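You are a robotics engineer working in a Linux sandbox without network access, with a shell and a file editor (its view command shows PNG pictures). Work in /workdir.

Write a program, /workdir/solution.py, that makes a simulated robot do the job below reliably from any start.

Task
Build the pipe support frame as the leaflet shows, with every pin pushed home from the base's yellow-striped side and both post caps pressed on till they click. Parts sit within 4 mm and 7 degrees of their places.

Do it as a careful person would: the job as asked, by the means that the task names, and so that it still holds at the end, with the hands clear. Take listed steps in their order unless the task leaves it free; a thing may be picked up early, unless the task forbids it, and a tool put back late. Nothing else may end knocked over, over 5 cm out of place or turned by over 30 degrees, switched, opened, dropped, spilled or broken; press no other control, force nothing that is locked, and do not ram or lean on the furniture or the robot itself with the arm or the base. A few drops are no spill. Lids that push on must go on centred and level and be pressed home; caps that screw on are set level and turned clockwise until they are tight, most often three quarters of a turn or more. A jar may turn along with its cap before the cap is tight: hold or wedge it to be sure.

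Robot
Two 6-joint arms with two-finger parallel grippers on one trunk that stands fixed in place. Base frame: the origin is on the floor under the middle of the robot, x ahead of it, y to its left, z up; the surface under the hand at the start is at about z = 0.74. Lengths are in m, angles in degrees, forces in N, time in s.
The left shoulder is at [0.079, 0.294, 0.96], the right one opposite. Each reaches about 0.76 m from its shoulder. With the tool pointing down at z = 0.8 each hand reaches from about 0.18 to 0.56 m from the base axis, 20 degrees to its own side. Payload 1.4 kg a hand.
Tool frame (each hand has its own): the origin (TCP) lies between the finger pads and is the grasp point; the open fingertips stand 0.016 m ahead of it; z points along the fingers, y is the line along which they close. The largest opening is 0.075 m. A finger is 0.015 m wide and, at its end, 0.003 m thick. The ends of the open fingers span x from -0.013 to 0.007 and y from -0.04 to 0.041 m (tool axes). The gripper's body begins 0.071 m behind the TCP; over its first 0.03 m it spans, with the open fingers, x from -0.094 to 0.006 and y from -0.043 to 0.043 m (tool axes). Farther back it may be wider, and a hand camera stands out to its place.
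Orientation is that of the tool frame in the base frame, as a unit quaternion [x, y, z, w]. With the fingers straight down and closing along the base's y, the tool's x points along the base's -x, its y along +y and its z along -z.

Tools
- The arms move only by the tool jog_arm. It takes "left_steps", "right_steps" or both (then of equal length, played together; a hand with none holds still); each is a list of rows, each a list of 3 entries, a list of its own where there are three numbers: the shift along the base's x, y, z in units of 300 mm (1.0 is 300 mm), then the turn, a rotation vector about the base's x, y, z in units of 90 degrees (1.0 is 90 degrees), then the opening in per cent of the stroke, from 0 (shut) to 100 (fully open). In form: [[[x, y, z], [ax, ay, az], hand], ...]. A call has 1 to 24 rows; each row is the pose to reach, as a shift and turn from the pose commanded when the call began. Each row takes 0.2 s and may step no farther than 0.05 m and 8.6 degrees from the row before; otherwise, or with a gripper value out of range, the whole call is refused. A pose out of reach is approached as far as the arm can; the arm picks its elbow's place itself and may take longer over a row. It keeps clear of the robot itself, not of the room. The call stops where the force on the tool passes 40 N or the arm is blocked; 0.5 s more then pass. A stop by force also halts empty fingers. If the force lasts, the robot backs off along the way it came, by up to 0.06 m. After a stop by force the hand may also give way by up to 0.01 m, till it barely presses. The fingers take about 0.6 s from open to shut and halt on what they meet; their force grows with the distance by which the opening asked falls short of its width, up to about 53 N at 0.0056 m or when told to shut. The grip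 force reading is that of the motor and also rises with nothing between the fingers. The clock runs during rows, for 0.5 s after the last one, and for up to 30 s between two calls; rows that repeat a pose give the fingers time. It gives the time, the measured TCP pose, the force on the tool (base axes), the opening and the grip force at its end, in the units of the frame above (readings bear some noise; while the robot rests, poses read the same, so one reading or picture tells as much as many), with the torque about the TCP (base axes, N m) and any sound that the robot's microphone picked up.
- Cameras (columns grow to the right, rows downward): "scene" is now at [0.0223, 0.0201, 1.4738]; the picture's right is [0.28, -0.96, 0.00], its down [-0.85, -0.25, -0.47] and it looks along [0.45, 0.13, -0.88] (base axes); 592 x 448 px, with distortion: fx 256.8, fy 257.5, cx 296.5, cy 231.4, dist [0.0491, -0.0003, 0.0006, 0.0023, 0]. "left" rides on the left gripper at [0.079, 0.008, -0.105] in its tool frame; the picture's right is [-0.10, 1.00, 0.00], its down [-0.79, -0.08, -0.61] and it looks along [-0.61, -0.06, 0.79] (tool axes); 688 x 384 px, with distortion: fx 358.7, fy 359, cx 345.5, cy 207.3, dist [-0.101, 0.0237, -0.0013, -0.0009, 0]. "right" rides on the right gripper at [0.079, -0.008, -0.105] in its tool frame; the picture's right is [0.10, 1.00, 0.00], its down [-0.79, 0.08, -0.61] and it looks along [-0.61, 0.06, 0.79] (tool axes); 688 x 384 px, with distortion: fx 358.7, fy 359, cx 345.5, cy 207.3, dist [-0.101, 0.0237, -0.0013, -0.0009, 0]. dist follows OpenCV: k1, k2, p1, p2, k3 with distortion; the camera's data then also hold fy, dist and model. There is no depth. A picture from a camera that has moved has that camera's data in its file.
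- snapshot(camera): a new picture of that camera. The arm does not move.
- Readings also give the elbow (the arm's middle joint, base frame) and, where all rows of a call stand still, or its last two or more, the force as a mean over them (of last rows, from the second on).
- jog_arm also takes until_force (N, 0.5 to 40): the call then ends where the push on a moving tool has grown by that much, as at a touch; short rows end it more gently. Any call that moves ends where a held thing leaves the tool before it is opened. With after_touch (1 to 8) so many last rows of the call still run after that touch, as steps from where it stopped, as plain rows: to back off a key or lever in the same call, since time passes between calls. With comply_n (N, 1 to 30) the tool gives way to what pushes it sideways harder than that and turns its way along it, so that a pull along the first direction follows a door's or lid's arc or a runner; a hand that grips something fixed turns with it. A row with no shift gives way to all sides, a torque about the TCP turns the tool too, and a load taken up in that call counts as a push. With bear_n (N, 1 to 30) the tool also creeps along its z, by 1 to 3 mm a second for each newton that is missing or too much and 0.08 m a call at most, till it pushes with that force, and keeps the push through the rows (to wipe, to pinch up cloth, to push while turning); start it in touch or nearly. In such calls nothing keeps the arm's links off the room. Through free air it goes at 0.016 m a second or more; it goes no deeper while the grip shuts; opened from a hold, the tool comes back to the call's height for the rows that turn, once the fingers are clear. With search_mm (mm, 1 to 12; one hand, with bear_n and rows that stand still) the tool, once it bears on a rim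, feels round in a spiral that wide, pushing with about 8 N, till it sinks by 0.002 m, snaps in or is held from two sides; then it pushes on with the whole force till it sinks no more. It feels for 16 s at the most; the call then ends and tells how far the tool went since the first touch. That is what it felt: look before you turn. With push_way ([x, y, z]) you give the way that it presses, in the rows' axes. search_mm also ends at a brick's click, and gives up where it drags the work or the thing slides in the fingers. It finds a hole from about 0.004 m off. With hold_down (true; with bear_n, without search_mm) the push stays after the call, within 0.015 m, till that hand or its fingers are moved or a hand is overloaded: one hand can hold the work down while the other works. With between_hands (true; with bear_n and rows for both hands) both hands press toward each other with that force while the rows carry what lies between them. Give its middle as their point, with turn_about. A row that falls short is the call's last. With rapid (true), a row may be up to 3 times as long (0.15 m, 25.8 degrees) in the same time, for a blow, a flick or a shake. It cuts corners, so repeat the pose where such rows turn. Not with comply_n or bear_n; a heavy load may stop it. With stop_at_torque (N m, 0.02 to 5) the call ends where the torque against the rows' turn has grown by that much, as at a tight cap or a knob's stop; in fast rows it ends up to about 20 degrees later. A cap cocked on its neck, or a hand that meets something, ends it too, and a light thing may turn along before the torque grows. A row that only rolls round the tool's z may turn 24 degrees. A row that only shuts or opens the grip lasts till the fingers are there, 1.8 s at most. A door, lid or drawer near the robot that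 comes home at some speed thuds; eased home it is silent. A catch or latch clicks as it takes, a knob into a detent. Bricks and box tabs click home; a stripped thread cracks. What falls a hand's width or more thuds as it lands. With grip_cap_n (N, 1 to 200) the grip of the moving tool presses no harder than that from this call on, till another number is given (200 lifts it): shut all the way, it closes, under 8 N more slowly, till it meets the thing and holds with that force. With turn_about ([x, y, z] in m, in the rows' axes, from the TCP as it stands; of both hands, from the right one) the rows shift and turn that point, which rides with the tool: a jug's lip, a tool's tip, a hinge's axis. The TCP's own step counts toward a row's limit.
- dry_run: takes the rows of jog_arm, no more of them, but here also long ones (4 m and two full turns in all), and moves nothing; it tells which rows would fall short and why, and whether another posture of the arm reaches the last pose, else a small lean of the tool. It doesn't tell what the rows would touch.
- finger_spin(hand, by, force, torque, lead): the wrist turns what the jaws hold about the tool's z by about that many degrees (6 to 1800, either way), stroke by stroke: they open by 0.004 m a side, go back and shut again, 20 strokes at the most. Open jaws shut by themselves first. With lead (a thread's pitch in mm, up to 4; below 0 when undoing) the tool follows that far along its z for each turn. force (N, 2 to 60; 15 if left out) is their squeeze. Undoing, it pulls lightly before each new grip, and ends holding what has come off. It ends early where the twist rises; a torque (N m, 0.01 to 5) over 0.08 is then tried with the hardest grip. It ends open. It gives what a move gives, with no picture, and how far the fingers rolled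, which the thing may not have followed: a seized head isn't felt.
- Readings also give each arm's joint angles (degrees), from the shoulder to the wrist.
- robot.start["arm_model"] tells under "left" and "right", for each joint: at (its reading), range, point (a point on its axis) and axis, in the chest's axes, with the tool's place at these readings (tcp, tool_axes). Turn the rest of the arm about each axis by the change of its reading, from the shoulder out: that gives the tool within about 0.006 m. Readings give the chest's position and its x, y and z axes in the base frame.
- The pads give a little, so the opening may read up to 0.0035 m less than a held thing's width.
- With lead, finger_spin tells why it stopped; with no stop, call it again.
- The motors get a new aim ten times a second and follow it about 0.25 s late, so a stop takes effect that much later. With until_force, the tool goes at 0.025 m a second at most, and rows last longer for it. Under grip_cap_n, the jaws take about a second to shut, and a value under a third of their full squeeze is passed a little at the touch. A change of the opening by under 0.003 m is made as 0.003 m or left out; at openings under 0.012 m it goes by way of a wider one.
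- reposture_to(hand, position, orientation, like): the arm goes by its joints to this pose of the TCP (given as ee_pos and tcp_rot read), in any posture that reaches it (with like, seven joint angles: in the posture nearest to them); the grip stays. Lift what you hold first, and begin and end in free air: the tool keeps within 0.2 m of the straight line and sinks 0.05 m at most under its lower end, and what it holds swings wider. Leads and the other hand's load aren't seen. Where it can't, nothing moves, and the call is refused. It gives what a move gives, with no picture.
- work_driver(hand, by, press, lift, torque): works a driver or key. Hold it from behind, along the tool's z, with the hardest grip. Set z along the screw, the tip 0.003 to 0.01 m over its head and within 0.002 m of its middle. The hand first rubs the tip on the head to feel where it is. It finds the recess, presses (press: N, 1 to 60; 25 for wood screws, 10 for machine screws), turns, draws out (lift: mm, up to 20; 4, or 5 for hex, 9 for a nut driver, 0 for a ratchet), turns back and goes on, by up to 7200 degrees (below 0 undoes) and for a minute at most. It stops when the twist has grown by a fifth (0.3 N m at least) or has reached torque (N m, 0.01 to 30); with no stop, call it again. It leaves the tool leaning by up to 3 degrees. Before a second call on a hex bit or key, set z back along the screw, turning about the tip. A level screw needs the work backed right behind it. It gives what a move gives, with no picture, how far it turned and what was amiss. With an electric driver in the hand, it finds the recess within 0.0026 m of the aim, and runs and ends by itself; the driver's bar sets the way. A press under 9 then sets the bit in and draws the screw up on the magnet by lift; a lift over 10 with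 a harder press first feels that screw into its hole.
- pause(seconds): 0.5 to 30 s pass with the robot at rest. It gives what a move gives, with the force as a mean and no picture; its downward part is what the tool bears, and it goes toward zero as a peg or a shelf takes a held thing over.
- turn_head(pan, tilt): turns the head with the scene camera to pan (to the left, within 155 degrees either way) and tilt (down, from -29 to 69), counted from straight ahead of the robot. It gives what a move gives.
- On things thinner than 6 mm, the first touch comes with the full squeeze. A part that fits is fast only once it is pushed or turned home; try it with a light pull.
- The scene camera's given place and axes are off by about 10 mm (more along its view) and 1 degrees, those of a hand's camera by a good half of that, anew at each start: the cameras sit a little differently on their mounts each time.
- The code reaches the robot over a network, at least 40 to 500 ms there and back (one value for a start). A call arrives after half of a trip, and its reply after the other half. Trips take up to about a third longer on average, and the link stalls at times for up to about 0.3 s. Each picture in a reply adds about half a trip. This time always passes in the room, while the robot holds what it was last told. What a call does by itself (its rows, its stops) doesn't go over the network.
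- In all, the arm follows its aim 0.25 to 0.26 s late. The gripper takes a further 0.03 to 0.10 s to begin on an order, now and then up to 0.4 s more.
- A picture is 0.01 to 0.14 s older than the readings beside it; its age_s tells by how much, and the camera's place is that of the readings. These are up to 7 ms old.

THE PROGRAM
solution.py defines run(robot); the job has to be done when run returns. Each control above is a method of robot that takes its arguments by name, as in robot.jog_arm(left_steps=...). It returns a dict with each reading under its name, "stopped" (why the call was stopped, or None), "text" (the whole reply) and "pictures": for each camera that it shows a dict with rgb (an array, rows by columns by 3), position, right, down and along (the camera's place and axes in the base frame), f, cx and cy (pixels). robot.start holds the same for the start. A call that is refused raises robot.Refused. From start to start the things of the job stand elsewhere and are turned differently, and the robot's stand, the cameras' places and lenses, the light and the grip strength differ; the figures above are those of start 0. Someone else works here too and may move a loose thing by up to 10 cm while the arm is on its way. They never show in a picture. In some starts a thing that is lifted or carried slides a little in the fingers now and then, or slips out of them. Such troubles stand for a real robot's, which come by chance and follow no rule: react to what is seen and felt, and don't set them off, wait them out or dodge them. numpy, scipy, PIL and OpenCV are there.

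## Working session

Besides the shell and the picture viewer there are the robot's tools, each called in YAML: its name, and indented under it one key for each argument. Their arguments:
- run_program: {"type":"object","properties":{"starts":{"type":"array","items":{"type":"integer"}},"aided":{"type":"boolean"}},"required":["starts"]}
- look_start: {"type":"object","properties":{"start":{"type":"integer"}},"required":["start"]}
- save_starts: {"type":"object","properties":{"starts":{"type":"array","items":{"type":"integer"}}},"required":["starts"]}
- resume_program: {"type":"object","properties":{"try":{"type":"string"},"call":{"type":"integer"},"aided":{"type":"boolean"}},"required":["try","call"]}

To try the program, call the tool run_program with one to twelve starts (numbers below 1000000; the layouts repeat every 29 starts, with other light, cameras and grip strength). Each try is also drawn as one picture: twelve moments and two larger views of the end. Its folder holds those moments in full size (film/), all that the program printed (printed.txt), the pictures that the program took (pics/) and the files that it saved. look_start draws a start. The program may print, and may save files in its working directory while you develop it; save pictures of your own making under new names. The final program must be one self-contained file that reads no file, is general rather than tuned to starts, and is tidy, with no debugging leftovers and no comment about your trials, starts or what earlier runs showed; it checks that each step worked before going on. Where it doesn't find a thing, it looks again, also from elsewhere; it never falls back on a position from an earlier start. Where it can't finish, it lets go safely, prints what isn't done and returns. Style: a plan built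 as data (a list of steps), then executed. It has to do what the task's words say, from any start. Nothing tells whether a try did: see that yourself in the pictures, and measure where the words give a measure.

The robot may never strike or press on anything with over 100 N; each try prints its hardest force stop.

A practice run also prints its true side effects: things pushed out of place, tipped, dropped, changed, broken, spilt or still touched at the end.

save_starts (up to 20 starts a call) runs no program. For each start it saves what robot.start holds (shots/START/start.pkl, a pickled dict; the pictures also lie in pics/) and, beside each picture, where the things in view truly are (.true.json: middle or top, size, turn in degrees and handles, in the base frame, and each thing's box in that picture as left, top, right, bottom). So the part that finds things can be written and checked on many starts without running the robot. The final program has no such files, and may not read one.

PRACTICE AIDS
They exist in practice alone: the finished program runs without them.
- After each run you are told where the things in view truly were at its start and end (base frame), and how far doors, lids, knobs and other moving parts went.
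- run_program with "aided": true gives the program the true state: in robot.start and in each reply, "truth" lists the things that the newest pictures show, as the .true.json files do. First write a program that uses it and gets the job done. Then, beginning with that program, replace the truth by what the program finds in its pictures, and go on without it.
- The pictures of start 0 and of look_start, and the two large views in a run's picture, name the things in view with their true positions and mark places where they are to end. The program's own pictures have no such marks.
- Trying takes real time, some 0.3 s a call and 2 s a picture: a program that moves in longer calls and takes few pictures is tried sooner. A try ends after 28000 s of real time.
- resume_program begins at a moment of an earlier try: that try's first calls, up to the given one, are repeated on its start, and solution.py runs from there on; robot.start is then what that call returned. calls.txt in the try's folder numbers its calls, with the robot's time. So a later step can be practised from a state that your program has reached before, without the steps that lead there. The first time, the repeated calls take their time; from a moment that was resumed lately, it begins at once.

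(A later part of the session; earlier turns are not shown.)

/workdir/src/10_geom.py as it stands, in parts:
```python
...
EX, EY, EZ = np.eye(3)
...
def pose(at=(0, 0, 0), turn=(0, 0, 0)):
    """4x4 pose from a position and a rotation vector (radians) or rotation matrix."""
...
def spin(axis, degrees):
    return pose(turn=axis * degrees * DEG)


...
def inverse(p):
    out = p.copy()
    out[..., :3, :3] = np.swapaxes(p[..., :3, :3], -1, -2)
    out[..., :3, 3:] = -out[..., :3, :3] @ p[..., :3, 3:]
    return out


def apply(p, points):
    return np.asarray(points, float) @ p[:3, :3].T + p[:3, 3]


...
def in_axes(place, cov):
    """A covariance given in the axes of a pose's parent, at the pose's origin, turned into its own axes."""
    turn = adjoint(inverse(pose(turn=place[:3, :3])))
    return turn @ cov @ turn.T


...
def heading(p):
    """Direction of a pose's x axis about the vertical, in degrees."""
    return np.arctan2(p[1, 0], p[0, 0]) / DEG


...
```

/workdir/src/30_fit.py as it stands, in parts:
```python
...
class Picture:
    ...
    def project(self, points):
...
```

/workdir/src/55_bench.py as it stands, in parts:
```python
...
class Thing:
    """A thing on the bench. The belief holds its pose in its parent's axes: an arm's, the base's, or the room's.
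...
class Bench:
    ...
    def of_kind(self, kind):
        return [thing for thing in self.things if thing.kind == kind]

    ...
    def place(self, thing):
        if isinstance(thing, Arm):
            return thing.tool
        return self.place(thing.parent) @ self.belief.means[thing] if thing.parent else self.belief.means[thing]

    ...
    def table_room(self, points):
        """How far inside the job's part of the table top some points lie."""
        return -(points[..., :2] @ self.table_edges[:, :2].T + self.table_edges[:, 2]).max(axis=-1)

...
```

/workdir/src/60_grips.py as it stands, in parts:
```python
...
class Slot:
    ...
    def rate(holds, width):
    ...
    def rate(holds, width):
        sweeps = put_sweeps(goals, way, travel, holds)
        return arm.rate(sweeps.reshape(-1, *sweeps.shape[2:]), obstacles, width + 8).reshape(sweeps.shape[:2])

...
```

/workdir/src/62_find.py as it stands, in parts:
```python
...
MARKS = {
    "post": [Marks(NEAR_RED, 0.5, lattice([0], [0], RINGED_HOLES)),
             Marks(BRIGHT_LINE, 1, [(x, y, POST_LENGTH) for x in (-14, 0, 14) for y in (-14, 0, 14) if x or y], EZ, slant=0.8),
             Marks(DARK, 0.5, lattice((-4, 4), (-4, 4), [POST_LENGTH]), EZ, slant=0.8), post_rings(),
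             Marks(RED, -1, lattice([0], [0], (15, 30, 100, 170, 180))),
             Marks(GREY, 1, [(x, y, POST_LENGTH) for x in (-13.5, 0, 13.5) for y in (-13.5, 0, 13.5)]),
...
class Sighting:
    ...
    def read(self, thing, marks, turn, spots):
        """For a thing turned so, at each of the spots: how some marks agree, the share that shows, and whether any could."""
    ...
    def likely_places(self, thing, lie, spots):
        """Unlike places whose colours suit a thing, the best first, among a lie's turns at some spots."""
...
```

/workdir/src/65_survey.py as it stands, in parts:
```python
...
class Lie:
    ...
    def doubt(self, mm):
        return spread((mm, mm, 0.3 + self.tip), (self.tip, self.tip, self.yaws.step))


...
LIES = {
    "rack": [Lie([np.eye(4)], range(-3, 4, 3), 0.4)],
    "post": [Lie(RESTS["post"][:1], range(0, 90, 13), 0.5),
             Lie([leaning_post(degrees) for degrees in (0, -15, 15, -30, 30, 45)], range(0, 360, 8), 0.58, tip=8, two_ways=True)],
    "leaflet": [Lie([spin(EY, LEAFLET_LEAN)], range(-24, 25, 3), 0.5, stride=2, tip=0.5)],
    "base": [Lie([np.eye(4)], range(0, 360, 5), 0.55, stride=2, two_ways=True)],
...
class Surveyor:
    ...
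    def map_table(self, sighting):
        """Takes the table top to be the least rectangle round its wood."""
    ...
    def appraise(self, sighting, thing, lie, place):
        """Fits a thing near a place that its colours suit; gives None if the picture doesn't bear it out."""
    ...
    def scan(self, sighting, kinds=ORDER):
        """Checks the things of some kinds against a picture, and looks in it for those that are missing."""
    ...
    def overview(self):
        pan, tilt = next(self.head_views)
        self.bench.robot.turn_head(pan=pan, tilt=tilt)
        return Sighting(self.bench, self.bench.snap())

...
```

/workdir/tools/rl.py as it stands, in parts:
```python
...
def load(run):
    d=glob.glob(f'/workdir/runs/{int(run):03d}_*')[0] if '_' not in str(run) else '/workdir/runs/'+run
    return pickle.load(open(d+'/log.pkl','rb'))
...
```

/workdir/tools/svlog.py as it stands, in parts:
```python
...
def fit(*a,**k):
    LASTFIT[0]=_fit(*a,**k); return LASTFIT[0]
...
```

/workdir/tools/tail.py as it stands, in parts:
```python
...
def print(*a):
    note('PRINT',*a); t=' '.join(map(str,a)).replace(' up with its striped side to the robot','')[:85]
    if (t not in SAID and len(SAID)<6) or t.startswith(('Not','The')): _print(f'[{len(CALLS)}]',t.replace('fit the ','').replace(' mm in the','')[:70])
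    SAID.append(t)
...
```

```bash
cd /workdir; cat > /tmp/a.py <<'E'
from scn import *
C=load('023_start223')['calls']; i=[k for k,c in enumerate(C) if c[0]=='snapshot'][0]
class F:
    start=dict(C[i-1][2])
    def snapshot(s,camera): return C[i][2]
    def turn_head(s,**k): pass
p=C[i][2]['pictures']['scene']; F.start['pictures']={'left':p,'right':p}
b=Bench(F()); sv=Surveyor(b); s=sv.overview(); sv.map_table(s); sv.scan(s,['rack','pin','leaflet','base'])
th=Thing('post'); lie=LIES['post'][0]
spots=sv.grid.reshape(-1,3); spots=spots[b.table_room(spots)>-.03]
for P in itertools.islice(s.likely_places(th,lie,spots),10):
    f=sv.appraise(s,th,lie,P); ff=fit(s.picture,th.shape,inverse(s.camera)@P,in_axes(P,lie.doubt(3)))
    print(P[:2,3]*1000,round(heading(P)),np.round(s.rate(th,P),2),f and round(f.worth,2),ff.points,round(ff.support,2))
off=b.place(b.of_kind('base')[0])[:3,3]-[.371,-.034,.74]; P=pose(off+[.222,-.142,.74])@spin(EZ,23); print(off*1000,s.rate(th,P),[np.round(np.hstack(s.read(th,m,P,np.zeros((1,3))))*100) for m in MARKS['post']])
u=s.picture.project(apply(inverse(s.camera)@P,np.array([[0,0,.1]])))[0].astype(int)
cv2.imwrite('view/a.png',cv2.resize(p['rgb'][u[1]-45:u[1]+45,u[0]-70:u[0]+70,::-1],None,fx=4,fy=4,interpolation=cv2.INTER_CUBIC))
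E
tools/py /tmp/a.py
```

```text
[496. 348.] 39 [0.7 1. ] 1.43 336 0.76
[488. 356.] 78 [0.7 1. ] 1.41 336 0.76
[496. 352.] 65 [0.6 1. ] 1.41 336 0.76
[496. 344.] 13 [0.6 1. ] 1.38 269 0.65
[488. 352.] 52 [0.5 1. ] 1.42 336 0.77
[504. 348.] 26 [0.4 1. ] 1.36 267 0.76
[508. 340.] 0 [0.3 1. ] 1.08 336 0.59
[500. 336.] 26 [0.2 1. ] None 336 0.38
[496. 332.] 0 [0.2 1. ] None 449 0.32
[488. 348.] 26 [0.2 1. ] 1.24 276 0.67
[-8.4 11.9  0.1] (np.float64(0.48895902923076817), np.float64(0.9611111111111112)) [array([  4., 100., 100.]), array([ -1., 100., 100.]), array([ 50., 100., 100.]), array([0., 0., 0.]), array([ 74., 100., 100.]), array([ 47.,  89., 100.]), array([ 26., 100., 100.]), array([ 35.,  83., 100.])]
```

View /workdir/view/a.png

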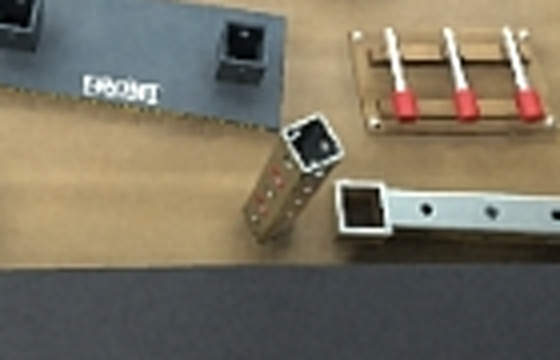

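```bash
cd /workdir && wc -l src/* && cat tools/build.sh && cat tools/dv
```

```text
   115 src/10_geom.py
   134 src/20_shape.py
   176 src/25_parts.py
   116 src/27_robot.py
   179 src/30_fit.py
    74 src/40_belief.py
    91 src/45_space.py
   267 src/50_arm.py
   247 src/55_bench.py
   168 src/60_grips.py
   192 src/62_find.py
   270 src/65_survey.py
   242 src/70_handle.py
   162 src/75_base.py
   327 src/78_build.py
    45 src/85_plan.py
  2805 total
#!/bin/bash
cat /workdir/src/[0-9]*.py "$@" > /workdir/solution.py
#!/bin/bash
cd /workdir; tools/build.sh tools/tail.py tools/svlog.py tools/svrep.py "$@"; tools/py -c "compile(open('solution.py').read(),'s','exec')"
```

```bash
cd /workdir && cat src/50_arm.py src/55_bench.py
```

```text
# ---------------------------------------------------------------- an arm

class Setback(Exception):
    """A step didn't go as planned; it may be tried again."""


WOBBLE = spread(0.6, 0.1)
MARGIN = 0.025
HELD_UP = 8
TRUNK = Obstacles([(np.eye(4), ROOM[:3]), (np.eye(4), SHOULDERS)])


class Arm:
    """One arm. Its poses are true ones: the belief holds the flaws by which its readings differ.

    The joints trail their command, so they are commanded past the posture that is wanted, by `trim`.
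    """

    def __init__(self, bench, name, side):
        self.bench, self.belief, self.name, self.side = bench, bench.belief, name, side
        rest = rest_frames(side)
        self.links = np.array([rest[0], *(inverse(rest[:-1]) @ rest[1:])])
        self.limbs = [(joint, apply(inverse(rest[joint]) @ shift(y=0.3 * side), beads(a, b, 0.7 * radius) * MM), radius * MM)
                      for joint, a, b, radius in LIMBS]
        self.upper_arm = Obstacles([(inverse(rest[1]) @ shift(y=0.3 * side), UPPER_ARM)])
        self.reading = self.joints = self.command = self.width = self.load = self.retreat = None
        self.trim, self.trail = np.zeros(6), np.zeros((0, 6))
        self.opening = STROKE
        self.parking = shift(0.16, 0.5 * side, 1.0) @ tool_turn(60 * side, 10)
        self.belief.set((self, 0), np.eye(4), spread(14, (1, 1, 0.6)))
        for joint, offset in enumerate((0.7, 0.7, 3.5, 3, 3), start=1):
            self.belief.set((self, joint), np.eye(4), spread(0.6, (0.1, 0.1, offset)))
        self.belief.set((self, "wobble"), np.eye(4), WOBBLE)
        self.belief.set((self, "camera"), MOUNTS[name], spread((3.5, 3.5, 7), 0.6))

    def take_in(self, reply):
        self.reading = pose(reply[self.name + "_ee_pos"], Rotation.from_quat(reply[self.name + "_tcp_rot"]).as_matrix())
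        self.width = reply[self.name + "_width"] / MM
        before, self.joints = self.joints, joints_for(self.side, self.reading[None])[0]
        if before is not None:
            self.belief.fade((self, "wobble"), np.exp(-np.linalg.norm(self.joints - before) / 15), WOBBLE)

    def guess(self):
        """The tool's pose."""
        guess = self.belief.fixed(np.eye(4))
        for joint, angle in enumerate(self.joints - REST):
            guess = guess @ self.links[joint] @ self.belief[self, joint] @ spin(EZ, angle)
        return guess @ self.belief[self, "wobble"] @ self.links[6]

    def camera(self):
        return self.guess() @ self.belief[self, "camera"]

    def frames(self, joints):
        means = self.belief.means
        flawed = [self.links[joint] @ means[self, joint] for joint in range(6)]
        return chain(flawed + [means[self, "wobble"] @ self.links[6]], joints)

    @property
    def tool(self):
        return self.frames(self.joints)[0, 6]

    def readings(self, joints):
        return chain(self.links, joints)[:, 6]

    def solve(self, tools):
        """The joint readings at which the tool truly takes these poses."""
        shape, tools = tools.shape[:-2], tools.reshape(-1, 4, 4)
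        joints = joints_for(self.side, tools)
        for _ in range(5):
            joints = joints_for(self.side, self.readings(joints) @ inverse(self.frames(joints)[:, 6]) @ tools)
        return joints.reshape(*shape, 6)

    def clouds(self, frames, opening, laden):
        """The arm, its hand and its load for some of its frames, as Obstacles.room takes them."""
        clouds = [(frames[:, joint], points, radius) for joint, points, radius in self.limbs]
        clouds.append((frames[:, 6], hand_skin(opening or max(self.width, self.opening)), 0))
        if self.load and laden:
            clouds.append((frames[:, 6] @ self.belief.means[self.load], self.load.shape.skin, 0))
        return clouds

    def room(self, obstacles, joints, opening=None, laden=True):
        """The free room round the arm at these postures. Its controller keeps the hand off the robot as it is read."""
        true, as_read = self.frames(joints), chain(self.links, joints)
        return np.min([obstacles.room(self.clouds(true, opening, laden)), self.room_from_robot(true, opening, laden),
                       3 * (self.room_from_robot(as_read, opening, False) - 4 * MM)], axis=0)

    def room_from_robot(self, frames, opening, laden):
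        hand, back = self.clouds(frames, opening, laden)[4:], inverse(frames[:, 1])
        return np.minimum(TRUNK.room(hand), self.upper_arm.room([(back @ frame, *balls) for frame, *balls in hand]))

    def bodies(self, joints=None):
        """The arm and its hand as boxes, as Obstacles takes them."""
        frames = self.frames(self.joints if joints is None else joints)[0]
        bodies = [(frames[6], hand_shape(round(self.width)).bulk)]
        for joint, points, radius in self.limbs:
            along = points[-1] - points[0]
            turn = Rotation.align_vectors([along], [EZ])[0].as_matrix()
            bulk = [(-radius, radius), (-radius, radius), (-radius, np.linalg.norm(along) + radius)]
            bodies.append((frames[joint] @ pose(points[0], turn), np.array([bulk])))
        return bodies

    def swept(self, tools):
        """The boxes that the arm and its hand take up at some tool poses."""
        return [body for joints in self.solve(tools) for body in self.bodies(joints)]

    def rate(self, sweeps, obstacles, opening=None, least=2.5 * MM, ample=10 * MM, laden=False):
        """What each of some runs of tool poses costs in nearness to obstacles and joint limits; inf if it can't be."""
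        joints = joints_for(self.side, sweeps.reshape(-1, 4, 4)).reshape(*sweeps.shape[:2], 6)
        likely = joint_slack(joints).min(axis=1) > -12
        if likely.any():
            joints[likely] = self.solve(sweeps[likely])
        slack = joint_slack(joints).min(axis=1)
        cost, reached = np.full(len(sweeps), np.inf), slack > 3
        if reached.any():
            room = self.room(obstacles, joints[reached].reshape(-1, 6), opening, laden)
            room = room.reshape(reached.sum(), -1).min(axis=1)
            tight = np.clip((ample - room) / (ample - least), 0, None)
            cost[reached] = np.where(room > least, 3 * tight ** 2 + np.clip(1.5 - slack[reached] / 8, 0, None) ** 2, np.inf)
        return cost

    def rows(self, postures):
        """jog_arm's rows that lead through these postures."""
        start, readings = self.readings(self.command)[0], self.readings(postures + self.trim)
        turns = Rotation.from_matrix(readings[:, :3, :3] @ start[:3, :3].T).as_rotvec() / (90 * DEG)
        moves = (readings[:, :3, 3] - start[:3, 3]) / 0.3
        return [[move.tolist(), turn.tolist(), 100 * self.opening / STROKE] for move, turn in zip(moves, turns)]

    @property
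    def wanted(self):
        return self.command - self.trim

    def take_up_lag(self, free):
        """Trims the command by the joints' lag. In free air, more lag than friction makes is put down to the controller."""
        lag = self.command - self.joints
        self.trim = np.clip(lag, -FREE_LAG, FREE_LAG)
        if free:
            self.trim = np.where(np.abs(lag) > FREE_LAG, 0.3 * self.trim, lag)
            self.command = self.joints + self.trim

    def swing(self, goal, touching=False, rows=1):
        """Straight in joint angles to a posture."""
        for count in itertools.count(rows):
            postures = np.linspace(self.wanted, goal, count + 1)
            path = self.readings(postures)
            if all(distance < 0.03 and angle < 6.5 for distance, angle in map(gap, path, path[1:])):
                return self.bench.jog({self: postures[1:]}, touching)

    def glide(self, goal, pace=10, touching=False):
        """In a straight line to a pose, at pace mm a row."""
        postures = self.solve(line_between(self.frames(self.wanted)[0, 6], goal, pace, 4))
        if joint_slack(postures[-1]) < min(0.5, joint_slack(self.joints)):
            raise Setback(f"the {self.name} hand can't reach")
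        return self.bench.jog({self: postures}, touching)

    def torques(self, posture, point, force):
        axes = self.frames(posture)[0, :6]
        return np.cross(axes[:, :3, 2], point - axes[:, :3, 3]) @ force

    def push(self, reply, way):
        """The force (N) with which the hand pushes along `way`, as a reply reads."""
        return -np.dot(reply[self.name + "_wrist_force"], way)

    def lean(self, tool, point, force):
        """Bears on what the hand touches at point with a force (N), so that the joints' give leaves the tool's pose."""
        posture = self.solve(tool)
        return self.swing(posture + self.torques(posture, point, force) / STIFFNESS, touching=True, rows=3)

    def settle(self, goal, within=0.6):
        """Glides to a pose again and again till the joints' friction lets the tool rest within so many mm."""
        for _ in range(6):
            distance, angle = gap(self.tool, goal)
            if distance < within * MM and angle < 0.7 * within:
                break
            self.glide(goal)

    def short_of(self, goal, way, points):
        """How far the hindmost of some points (tool axes) lies short of its place with the tool at goal."""
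        return ((apply(goal, points) - apply(self.tool, points)) @ way).max()

    def run_up(self, goal, way, short):
        """Comes along `way` in small steps till it is short of goal by so much, and tries again till it is dead on line."""
        for _ in range(3):
            for back in (7, 4.5, 2, 0):
                mark = pose(-way * (short + back * MM)) @ goal
                self.glide(mark, 4)
            if np.linalg.norm(np.cross((mark - self.tool)[:3, 3], way)) < 0.6 * MM:
                break

    def probe(self, goal, way, marks, points):
        """Goes along `way` through marks (m short of goal) till something holds it up; gives how far short it stays."""
        levers = self.torques(self.joints, self.tool[:3, 3], way)
        lag = np.clip(HELD_UP * (levers ** 2 / STIFFNESS).sum() * DEG, 2 * MM, 4 * MM)
        for mark in marks:
            push = self.push(self.glide(pose(-way * mark) @ goal, 4, touching=True), way)
            short = self.short_of(goal, way, points)
            if short - mark > lag or push > 2 * HELD_UP and short - mark > MM:
                self.glide(pose(-way * (short - lag / 3)) @ goal, 4, touching=True)
                break
        return short

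    def back_out(self):
        """Goes straight back to where the hand was last free."""
        goal, self.retreat = self.retreat, None
        self.glide(goal, 6, touching=True)

    def travel(self, goal, more=()):
        """To a pose, on a way that keeps clear of everything known, and of more boxes."""
        ends = np.array([self.joints, self.solve(goal)])
        if joint_slack(ends[1]) < 1:
            raise Setback(f"the {self.name} hand can't reach")
        obstacles = self.bench.obstacles(self, more=more)
        rooms = self.room(obstacles, ends)
        if rooms[1] < -3 * MM:
            raise Setback(f"the {self.name} hand has no room")
        tools = np.array([self.tool, goal])
        raised = [shift(z=up) @ tool @ shift(z=-back) @ spin(EY, -pitch) for tool in tools
                  for up in (0, 0.04, 0.1, 0.16) for back in (0, 0.05, 0.1) for pitch in (0, 25)]
        trails = [way_out(end, partial(self.room, obstacles), self.bench.rng) for end in ends]
        hints = np.vstack([self.solve(np.array(raised)), self.solve(self.parking)[None], *trails, self.trail[-30:]])
        for margin in self.bench.caution * MARGIN * np.array([1, 0.6, 0.35, 0.2, 0.2, 0.15]):
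            def spare(joints):
                away = np.linalg.norm((joints[:, None] - ends) * LEVERS, axis=2)
                needed = np.minimum(rooms - 0.3 * np.abs(rooms) - 0.5 * MM + 4 * margin * away, margin).min(axis=1)
                return self.room(obstacles, joints) - needed

            route = find_route(*ends, hints, spare, self.bench.rng)
            if route is not None:
                self.trail = np.vstack([self.trail, ends[0], route])
                for corner in route:
                    self.swing(corner)
                    self.take_up_lag(free=True)
                    if gap(self.tool, self.frames(corner)[0, 6])[0] > 0.015:
                        raise Setback(f"the {self.name} hand stops short")
                return
        raise Setback(f"the {self.name} hand finds no free way")

    @property
    def parked(self):
        return gap(self.tool, self.parking)[0] < 0.03

    def park(self):
        """Takes the hand out of the other's way and out of the scene camera's view of the table."""
        if not self.parked:
            self.travel(self.parking)

    def withdraw(self):
        """Backs the hand straight off whatever lies between or before its fingers."""
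        obstacles = self.bench.obstacles(self)
        for length in (0.06, 0.04, 0.02):
            sweeps = ways_out(self.tool[None], length)[0, :, 1:]
            cost = self.rate(sweeps, obstacles, least=-4 * MM, ample=20 * MM, laden=True)
            if np.isfinite(cost.min()):
                self.glide(sweeps[cost.argmin(), -1])
                return

    def set_grip(self, opening, touching=False):
        self.opening = min(opening, STROKE)
        self.swing(self.wanted, touching, rows=4)


def ways_out(tools, length):
    """For each tool pose, three straight runs away from it: backwards, upwards and between the two."""
    back = -tools[:, None, :3, 2]
    ways = unit(back + np.array([0, 1, 100])[:, None] * EZ)
    return shifts(ways[:, :, None] * np.array([0, 0.25, 0.55, 1])[:, None] * length) @ tools[:, None, None]


# ---------------------------------------------------------------- the bench: things, arms and cameras

FIT_FLOOR = spread(0.3, 0.1)
MOUNT_DOUBT = spread((5, 4, 6), 0.6)
SUPPORT = {"base": 0.5, "post": 0.5, "bar": 0.5, "pin": 0.5, "cradle": 0.55, "cap": 0.55, "rack": 0.4, "holder": 0.4,
           "leaflet": 0.5}


def size_of(cov):
    """How far off, in m, a point some 2 cm from a pose's origin may be."""
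    return np.sqrt(np.diag(cov) @ [1, 1, 1, 4e-4, 4e-4, 4e-4] / 3)


class Thing:
    """A thing on the bench. The belief holds its pose in its parent's axes: an arm's, the base's, or the room's.

    Its credit is 1 once it has been seen from close by, and falls below 0 when it is missed.
    """

    def __init__(self, kind):
        self.kind, self.shape, self.parent, self.credit = kind, SHAPES[kind], None, 0
        self.tried = []

    @property
    def loose(self):
        return self.parent is None and self.kind in GRIPS


class Bench:
    def __init__(self, robot):
        self.robot, self.belief, self.rng = robot, Belief(), np.random.default_rng(0)
        self.things, self.keep_out, self.caution, self.clicked = [], [], 1.6, False
        self.arms = [Arm(self, "left", 1), Arm(self, "right", -1)]
        self.lenses = {arm.name: Picture(robot.start["pictures"][arm.name], arm) for arm in self.arms}
        self.table_edges = None
        self.belief.set("scene", np.eye(4), spread((6, 6, 11), 0.9))
        for arm in self.arms:
            arm.take_in(robot.start)
            arm.command = arm.joints
            near_enough = Fit(arm.reading, np.diag([1 / 0.007 ** 2] * 3 + [0] * 3))
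            self.belief.learn(arm.guess(), near_enough, FIT_FLOOR)

    def other(self, arm):
        return self.arms[arm is self.arms[0]]

    def of_kind(self, kind):
        return [thing for thing in self.things if thing.kind == kind]

    def guess(self, thing):
        if isinstance(thing, Arm):
            return thing.guess()
        return self.guess(thing.parent) @ self.belief[thing] if thing.parent else self.belief[thing]

    def place(self, thing):
        if isinstance(thing, Arm):
            return thing.tool
        return self.place(thing.parent) @ self.belief.means[thing] if thing.parent else self.belief.means[thing]

    def put(self, thing, parent, place, cov):
        """From now on the thing stands at place in its parent's axes."""
        for arm in self.arms:
            arm.load = thing if arm is parent else None if arm.load is thing else arm.load
        thing.parent = parent
        self.belief.set(thing, place, cov)
        if thing not in self.things:
            self.things.append(thing)
        return thing

    def lose(self, thing):
        """Forgets a thing that is no longer where it was."""
        self.put(thing, None, np.eye(4), spread(0, 0))
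        self.things.remove(thing)

    def bodies(self, things):
        return [(self.place(thing), thing.shape.bulk) for thing in things]

    def obstacles(self, arm=None, but=(), more=(), arms=True):
        """All that the arm has to keep clear of, but for some things, and with more bodies."""
        bodies = self.bodies(thing for thing in self.things if thing not in but and (not arm or thing.parent is not arm))
        others = self.other(arm).bodies() if arm and arms else []
        return Obstacles([(np.eye(4), ROOM), *self.keep_out, *bodies, *others, *more])

    def table_room(self, points):
        """How far inside the job's part of the table top some points lie."""
        return -(points[..., :2] @ self.table_edges[:, :2].T + self.table_edges[:, 2]).max(axis=-1)

    def gap_to_fixtures(self, thing, places):
        """The least room between a thing at some places and all that is not to be moved."""
        fixtures = self.bodies(other for other in self.things if other.parent is None and not other.loose and other is not thing)
        return Obstacles(self.keep_out + fixtures).room([(places.reshape(-1, 4, 4), thing.shape.skin, 0)]).min()

    def loose_in(self, bodies):
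        """The loose parts that lie in or close by some boxes."""
        obstacles = Obstacles(bodies)
        return [part for part in self.things
                if part.loose and obstacles.room([(self.place(part)[None], part.shape.skin, 0)])[0] < 0.012]

    def jog(self, paths, touching=False):
        """Leads arms through equally long runs of postures. Unless they are touching, their trims follow their lag."""
        for first in range(0, len(next(iter(paths.values()))), 22):
            pieces = {arm: path[first:first + 22] for arm, path in paths.items()}
            reply = self.robot.jog_arm(**{arm.name + "_steps": arm.rows(piece) for arm, piece in pieces.items()})
            self.clicked |= any(sound in str(reply.get("heard")) for sound in ("snap", "click"))
            for arm in self.arms:
                arm.take_in(reply)
            for arm, piece in pieces.items():
                arm.command = piece[-1] + arm.trim
                if reply["stopped"] or any(key.startswith(arm.name + " hand out of reach") for key in reply):
                    arm.take_in(self.robot.pause(seconds=0.5))
                    arm.command, arm.trim = arm.joints, np.zeros(6)
                elif not touching:
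                    way = unit((arm.readings(arm.command)[0] - arm.reading)[:3, 3])
                    arm.take_up_lag(free=arm.push(reply, way) < HELD_UP)
            if reply["stopped"]:
                raise Setback(reply["stopped"])
        return reply

    # ------------------------------------------------------------ seeing

    def snap(self, arm=None):
        """A picture by a hand's camera, or by the scene camera."""
        name = arm.name if arm else "scene"
        picture = self.lenses[name] = Picture(self.robot.snapshot(camera=name)["pictures"][name], arm)
        return picture

    def eye(self, picture):
        return picture.arm.camera() if picture.arm else self.belief.fixed(picture.given) @ self.belief["scene"]

    def screens(self, arm, but=()):
        """What may stand between the arm's camera and a thing, other than its own hand."""
        found = [(self.place(thing), thing.shape.solids, 0.8 * MM) for thing in self.things if thing not in but]
        for other in self.arms:
            if other is not arm:
                limbs = other.bodies()[1:]
                found.append((other.tool, hand_solids(round(other.width)), 3 * MM))
                found += [(place, [Solid(list(itertools.product(*bulk[0])))], 0) for place, bulk in limbs]
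        return found + [(np.eye(4), [STAND], 3 * MM)]

    def screen_off(self, picture, camera, screens, place, shape, slack=0.0):
        """Tells the picture which of the screens may hide a shape at place from a camera."""
        back = inverse(camera)
        picture.blockers = []
        if picture.arm:
            hand = inverse(self.belief.means[picture.arm, "camera"])
            picture.blockers.append((hand, hand_solids(round(picture.arm.width)), 1.2 * MM))
        target = apply(back @ place, shape.skin)
        seen = picture.project(target)
        low, high, far = seen.min(axis=0) - 8 - slack, seen.max(axis=0) + 8 + slack, target[:, 2].max()
        for where, solids, margin in screens:
            corners = apply(back @ where, np.vstack([solid.corners for solid in solids]))
            pixels = picture.project(corners)
            if corners[:, 2].min() < far and corners[:, 2].max() > 0 and (
                    corners[:, 2].min() < 0.02 or ((pixels.max(axis=0) > low) & (pixels.min(axis=0) < high)).all()):
                picture.blockers.append((back @ where, solids, margin))

    def match(self, picture, thing, slack=0):
        """Fits a thing in a picture; slack is the covariance of a move that it may have made."""
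        eye = self.eye(picture)
        guess = eye.inverse() @ self.guess(thing)
        self.screen_off(picture, eye.mean, self.screens(picture.arm, [thing]), self.place(thing), thing.shape, 40)
        return fit(picture, thing.shape, guess.mean, self.belief.doubt(guess) + FIT_FLOOR + slack)

    def measure(self, picture, thing):
        """Refines a thing's pose from a picture. Gives None if too little of it is in view, else whether it is there."""
        found = self.match(picture, thing)
        if found.points < 12:
            return None
        if found.support < SUPPORT[thing.kind] or found.surprise > 30:
            return False
        self.belief.learn(self.eye(picture).inverse() @ self.guess(thing), found, FIT_FLOOR)
        return True

    def follow(self, pictures, thing, slack):
        """Looks whether a thing has made a move of covariance slack, and if so takes that over. Gives whether it has."""
        means, start = self.belief.means, self.belief.means[thing]
        options = [start @ inverse(self.place(thing)) @ self.eye(picture).mean @ self.match(picture, thing, slack).place
                   for picture in pictures]
        scores = []
        for option in (start, *options):
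            means[thing] = option
            fits = [self.match(picture, thing, slack / 100) for picture in pictures]
            scores.append(np.mean([found.support * found.points / (found.points + 10) for found in fits]))
        best = int(np.argmax(scores[1:]))
        moved = scores[1 + best] > max(scores[0] + 0.08, SUPPORT[thing.kind] - 0.05)
        means[thing] = options[best] if moved else start
        if moved:
            self.belief.loosen(thing, slack / 10)
        return moved

    def measure_hand(self, arm, pictures):
        """Learns how the camera sits on the hand, from the two pictures in which the fingers show best."""
        fits = []
        for picture in pictures:
            picture.blockers = []
            fits.append(fit(picture, hand_shape(round(arm.width)), inverse(MOUNTS[arm.name]), MOUNT_DOUBT, 4))
        for found in sorted(fits, key=lambda found: found.support)[-2:]:
            if found.support > 0.6:
                self.belief.learn(self.belief[arm, "camera"].inverse(), found, spread((0.7, 0.3, 1.2), 0.3))

    def look(self, arm, thing, slack, landmarks=()):
        """Takes a picture and measures a thing that may have moved by slack; gives whether it was seen."""
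        picture = self.snap(arm)
        for landmark in landmarks:
            self.measure(picture, landmark)
        self.follow([picture], thing, slack)
        if self.measure(picture, thing):
            return True
        self.belief.loosen(thing, slack / 10)
        return bool(self.measure(picture, thing))

    def viewpoints(self, arm, point, distances, more=()):
        """Tool poses, free to take, from which the arm's camera has a point in the part that the fingers leave open."""
        mount = self.belief.means[arm, "camera"]
        yaws = np.arange(-100, 101, 25) - 25 * arm.side + self.rng.uniform(-12, 12)
        tools = np.array([pose(point) @ tool_turn(yaw, pitch) @ pose(-apply(mount, unit([0, -0.22, 1]) * distance))
                          for yaw in yaws for pitch in (-15, 0, 15, 30, 45) for distance in distances])
        margin = self.caution * 0.018
        cost = arm.rate(tools[:, None], self.obstacles(arm, more=more), STROKE, least=margin, ample=margin + 0.01)
        return tools[np.isfinite(cost)]

    def best_view(self, arm, point, things, wanted, more=()):
        """The tool pose from which a look at the things leaves least doubt about the wanted guesses."""
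        tools = self.viewpoints(arm, point, (0.17, 0.23, 0.31), more)
        tools = tools[self.rng.permutation(len(tools))[:36]]
        picture, mount = self.lenses[arm.name], self.belief.means[arm, "camera"]
        guesses = [self.guess(thing) for thing in things]
        screens = [self.screens(arm, [thing]) for thing in things]
        here, best = arm.joints, (np.inf, None)
        for tool, joints in zip(tools, arm.solve(tools)):
            arm.joints = joints
            eye = arm.camera().inverse()
            arm.joints = here
            slopes, noises = [], []
            for thing, guess, screen in zip(things, guesses, screens):
                self.screen_off(picture, tool @ mount, screen, guess.mean, thing.shape)
                outline = Outline(picture, thing.shape, (eye @ guess).mean)
                if len(outline.at) >= 20:
                    jacobian = outline.jacobian()
                    slopes.append((eye @ guess).slope)
                    noises.append(np.linalg.inv((jacobian.T * outline.weight) @ jacobian + np.eye(6)) + FIT_FLOOR)
            if slopes:
                left = [self.belief.doubt_after(guess, np.vstack(slopes), block_diag(*noises)) for guess in wanted]
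                score = max(map(size_of, left)) * (1 + 0.3 * np.linalg.norm((joints - here) * LEVERS))
                best = min(best, (score, tool), key=lambda pair: pair[0])
        return best[1]
```

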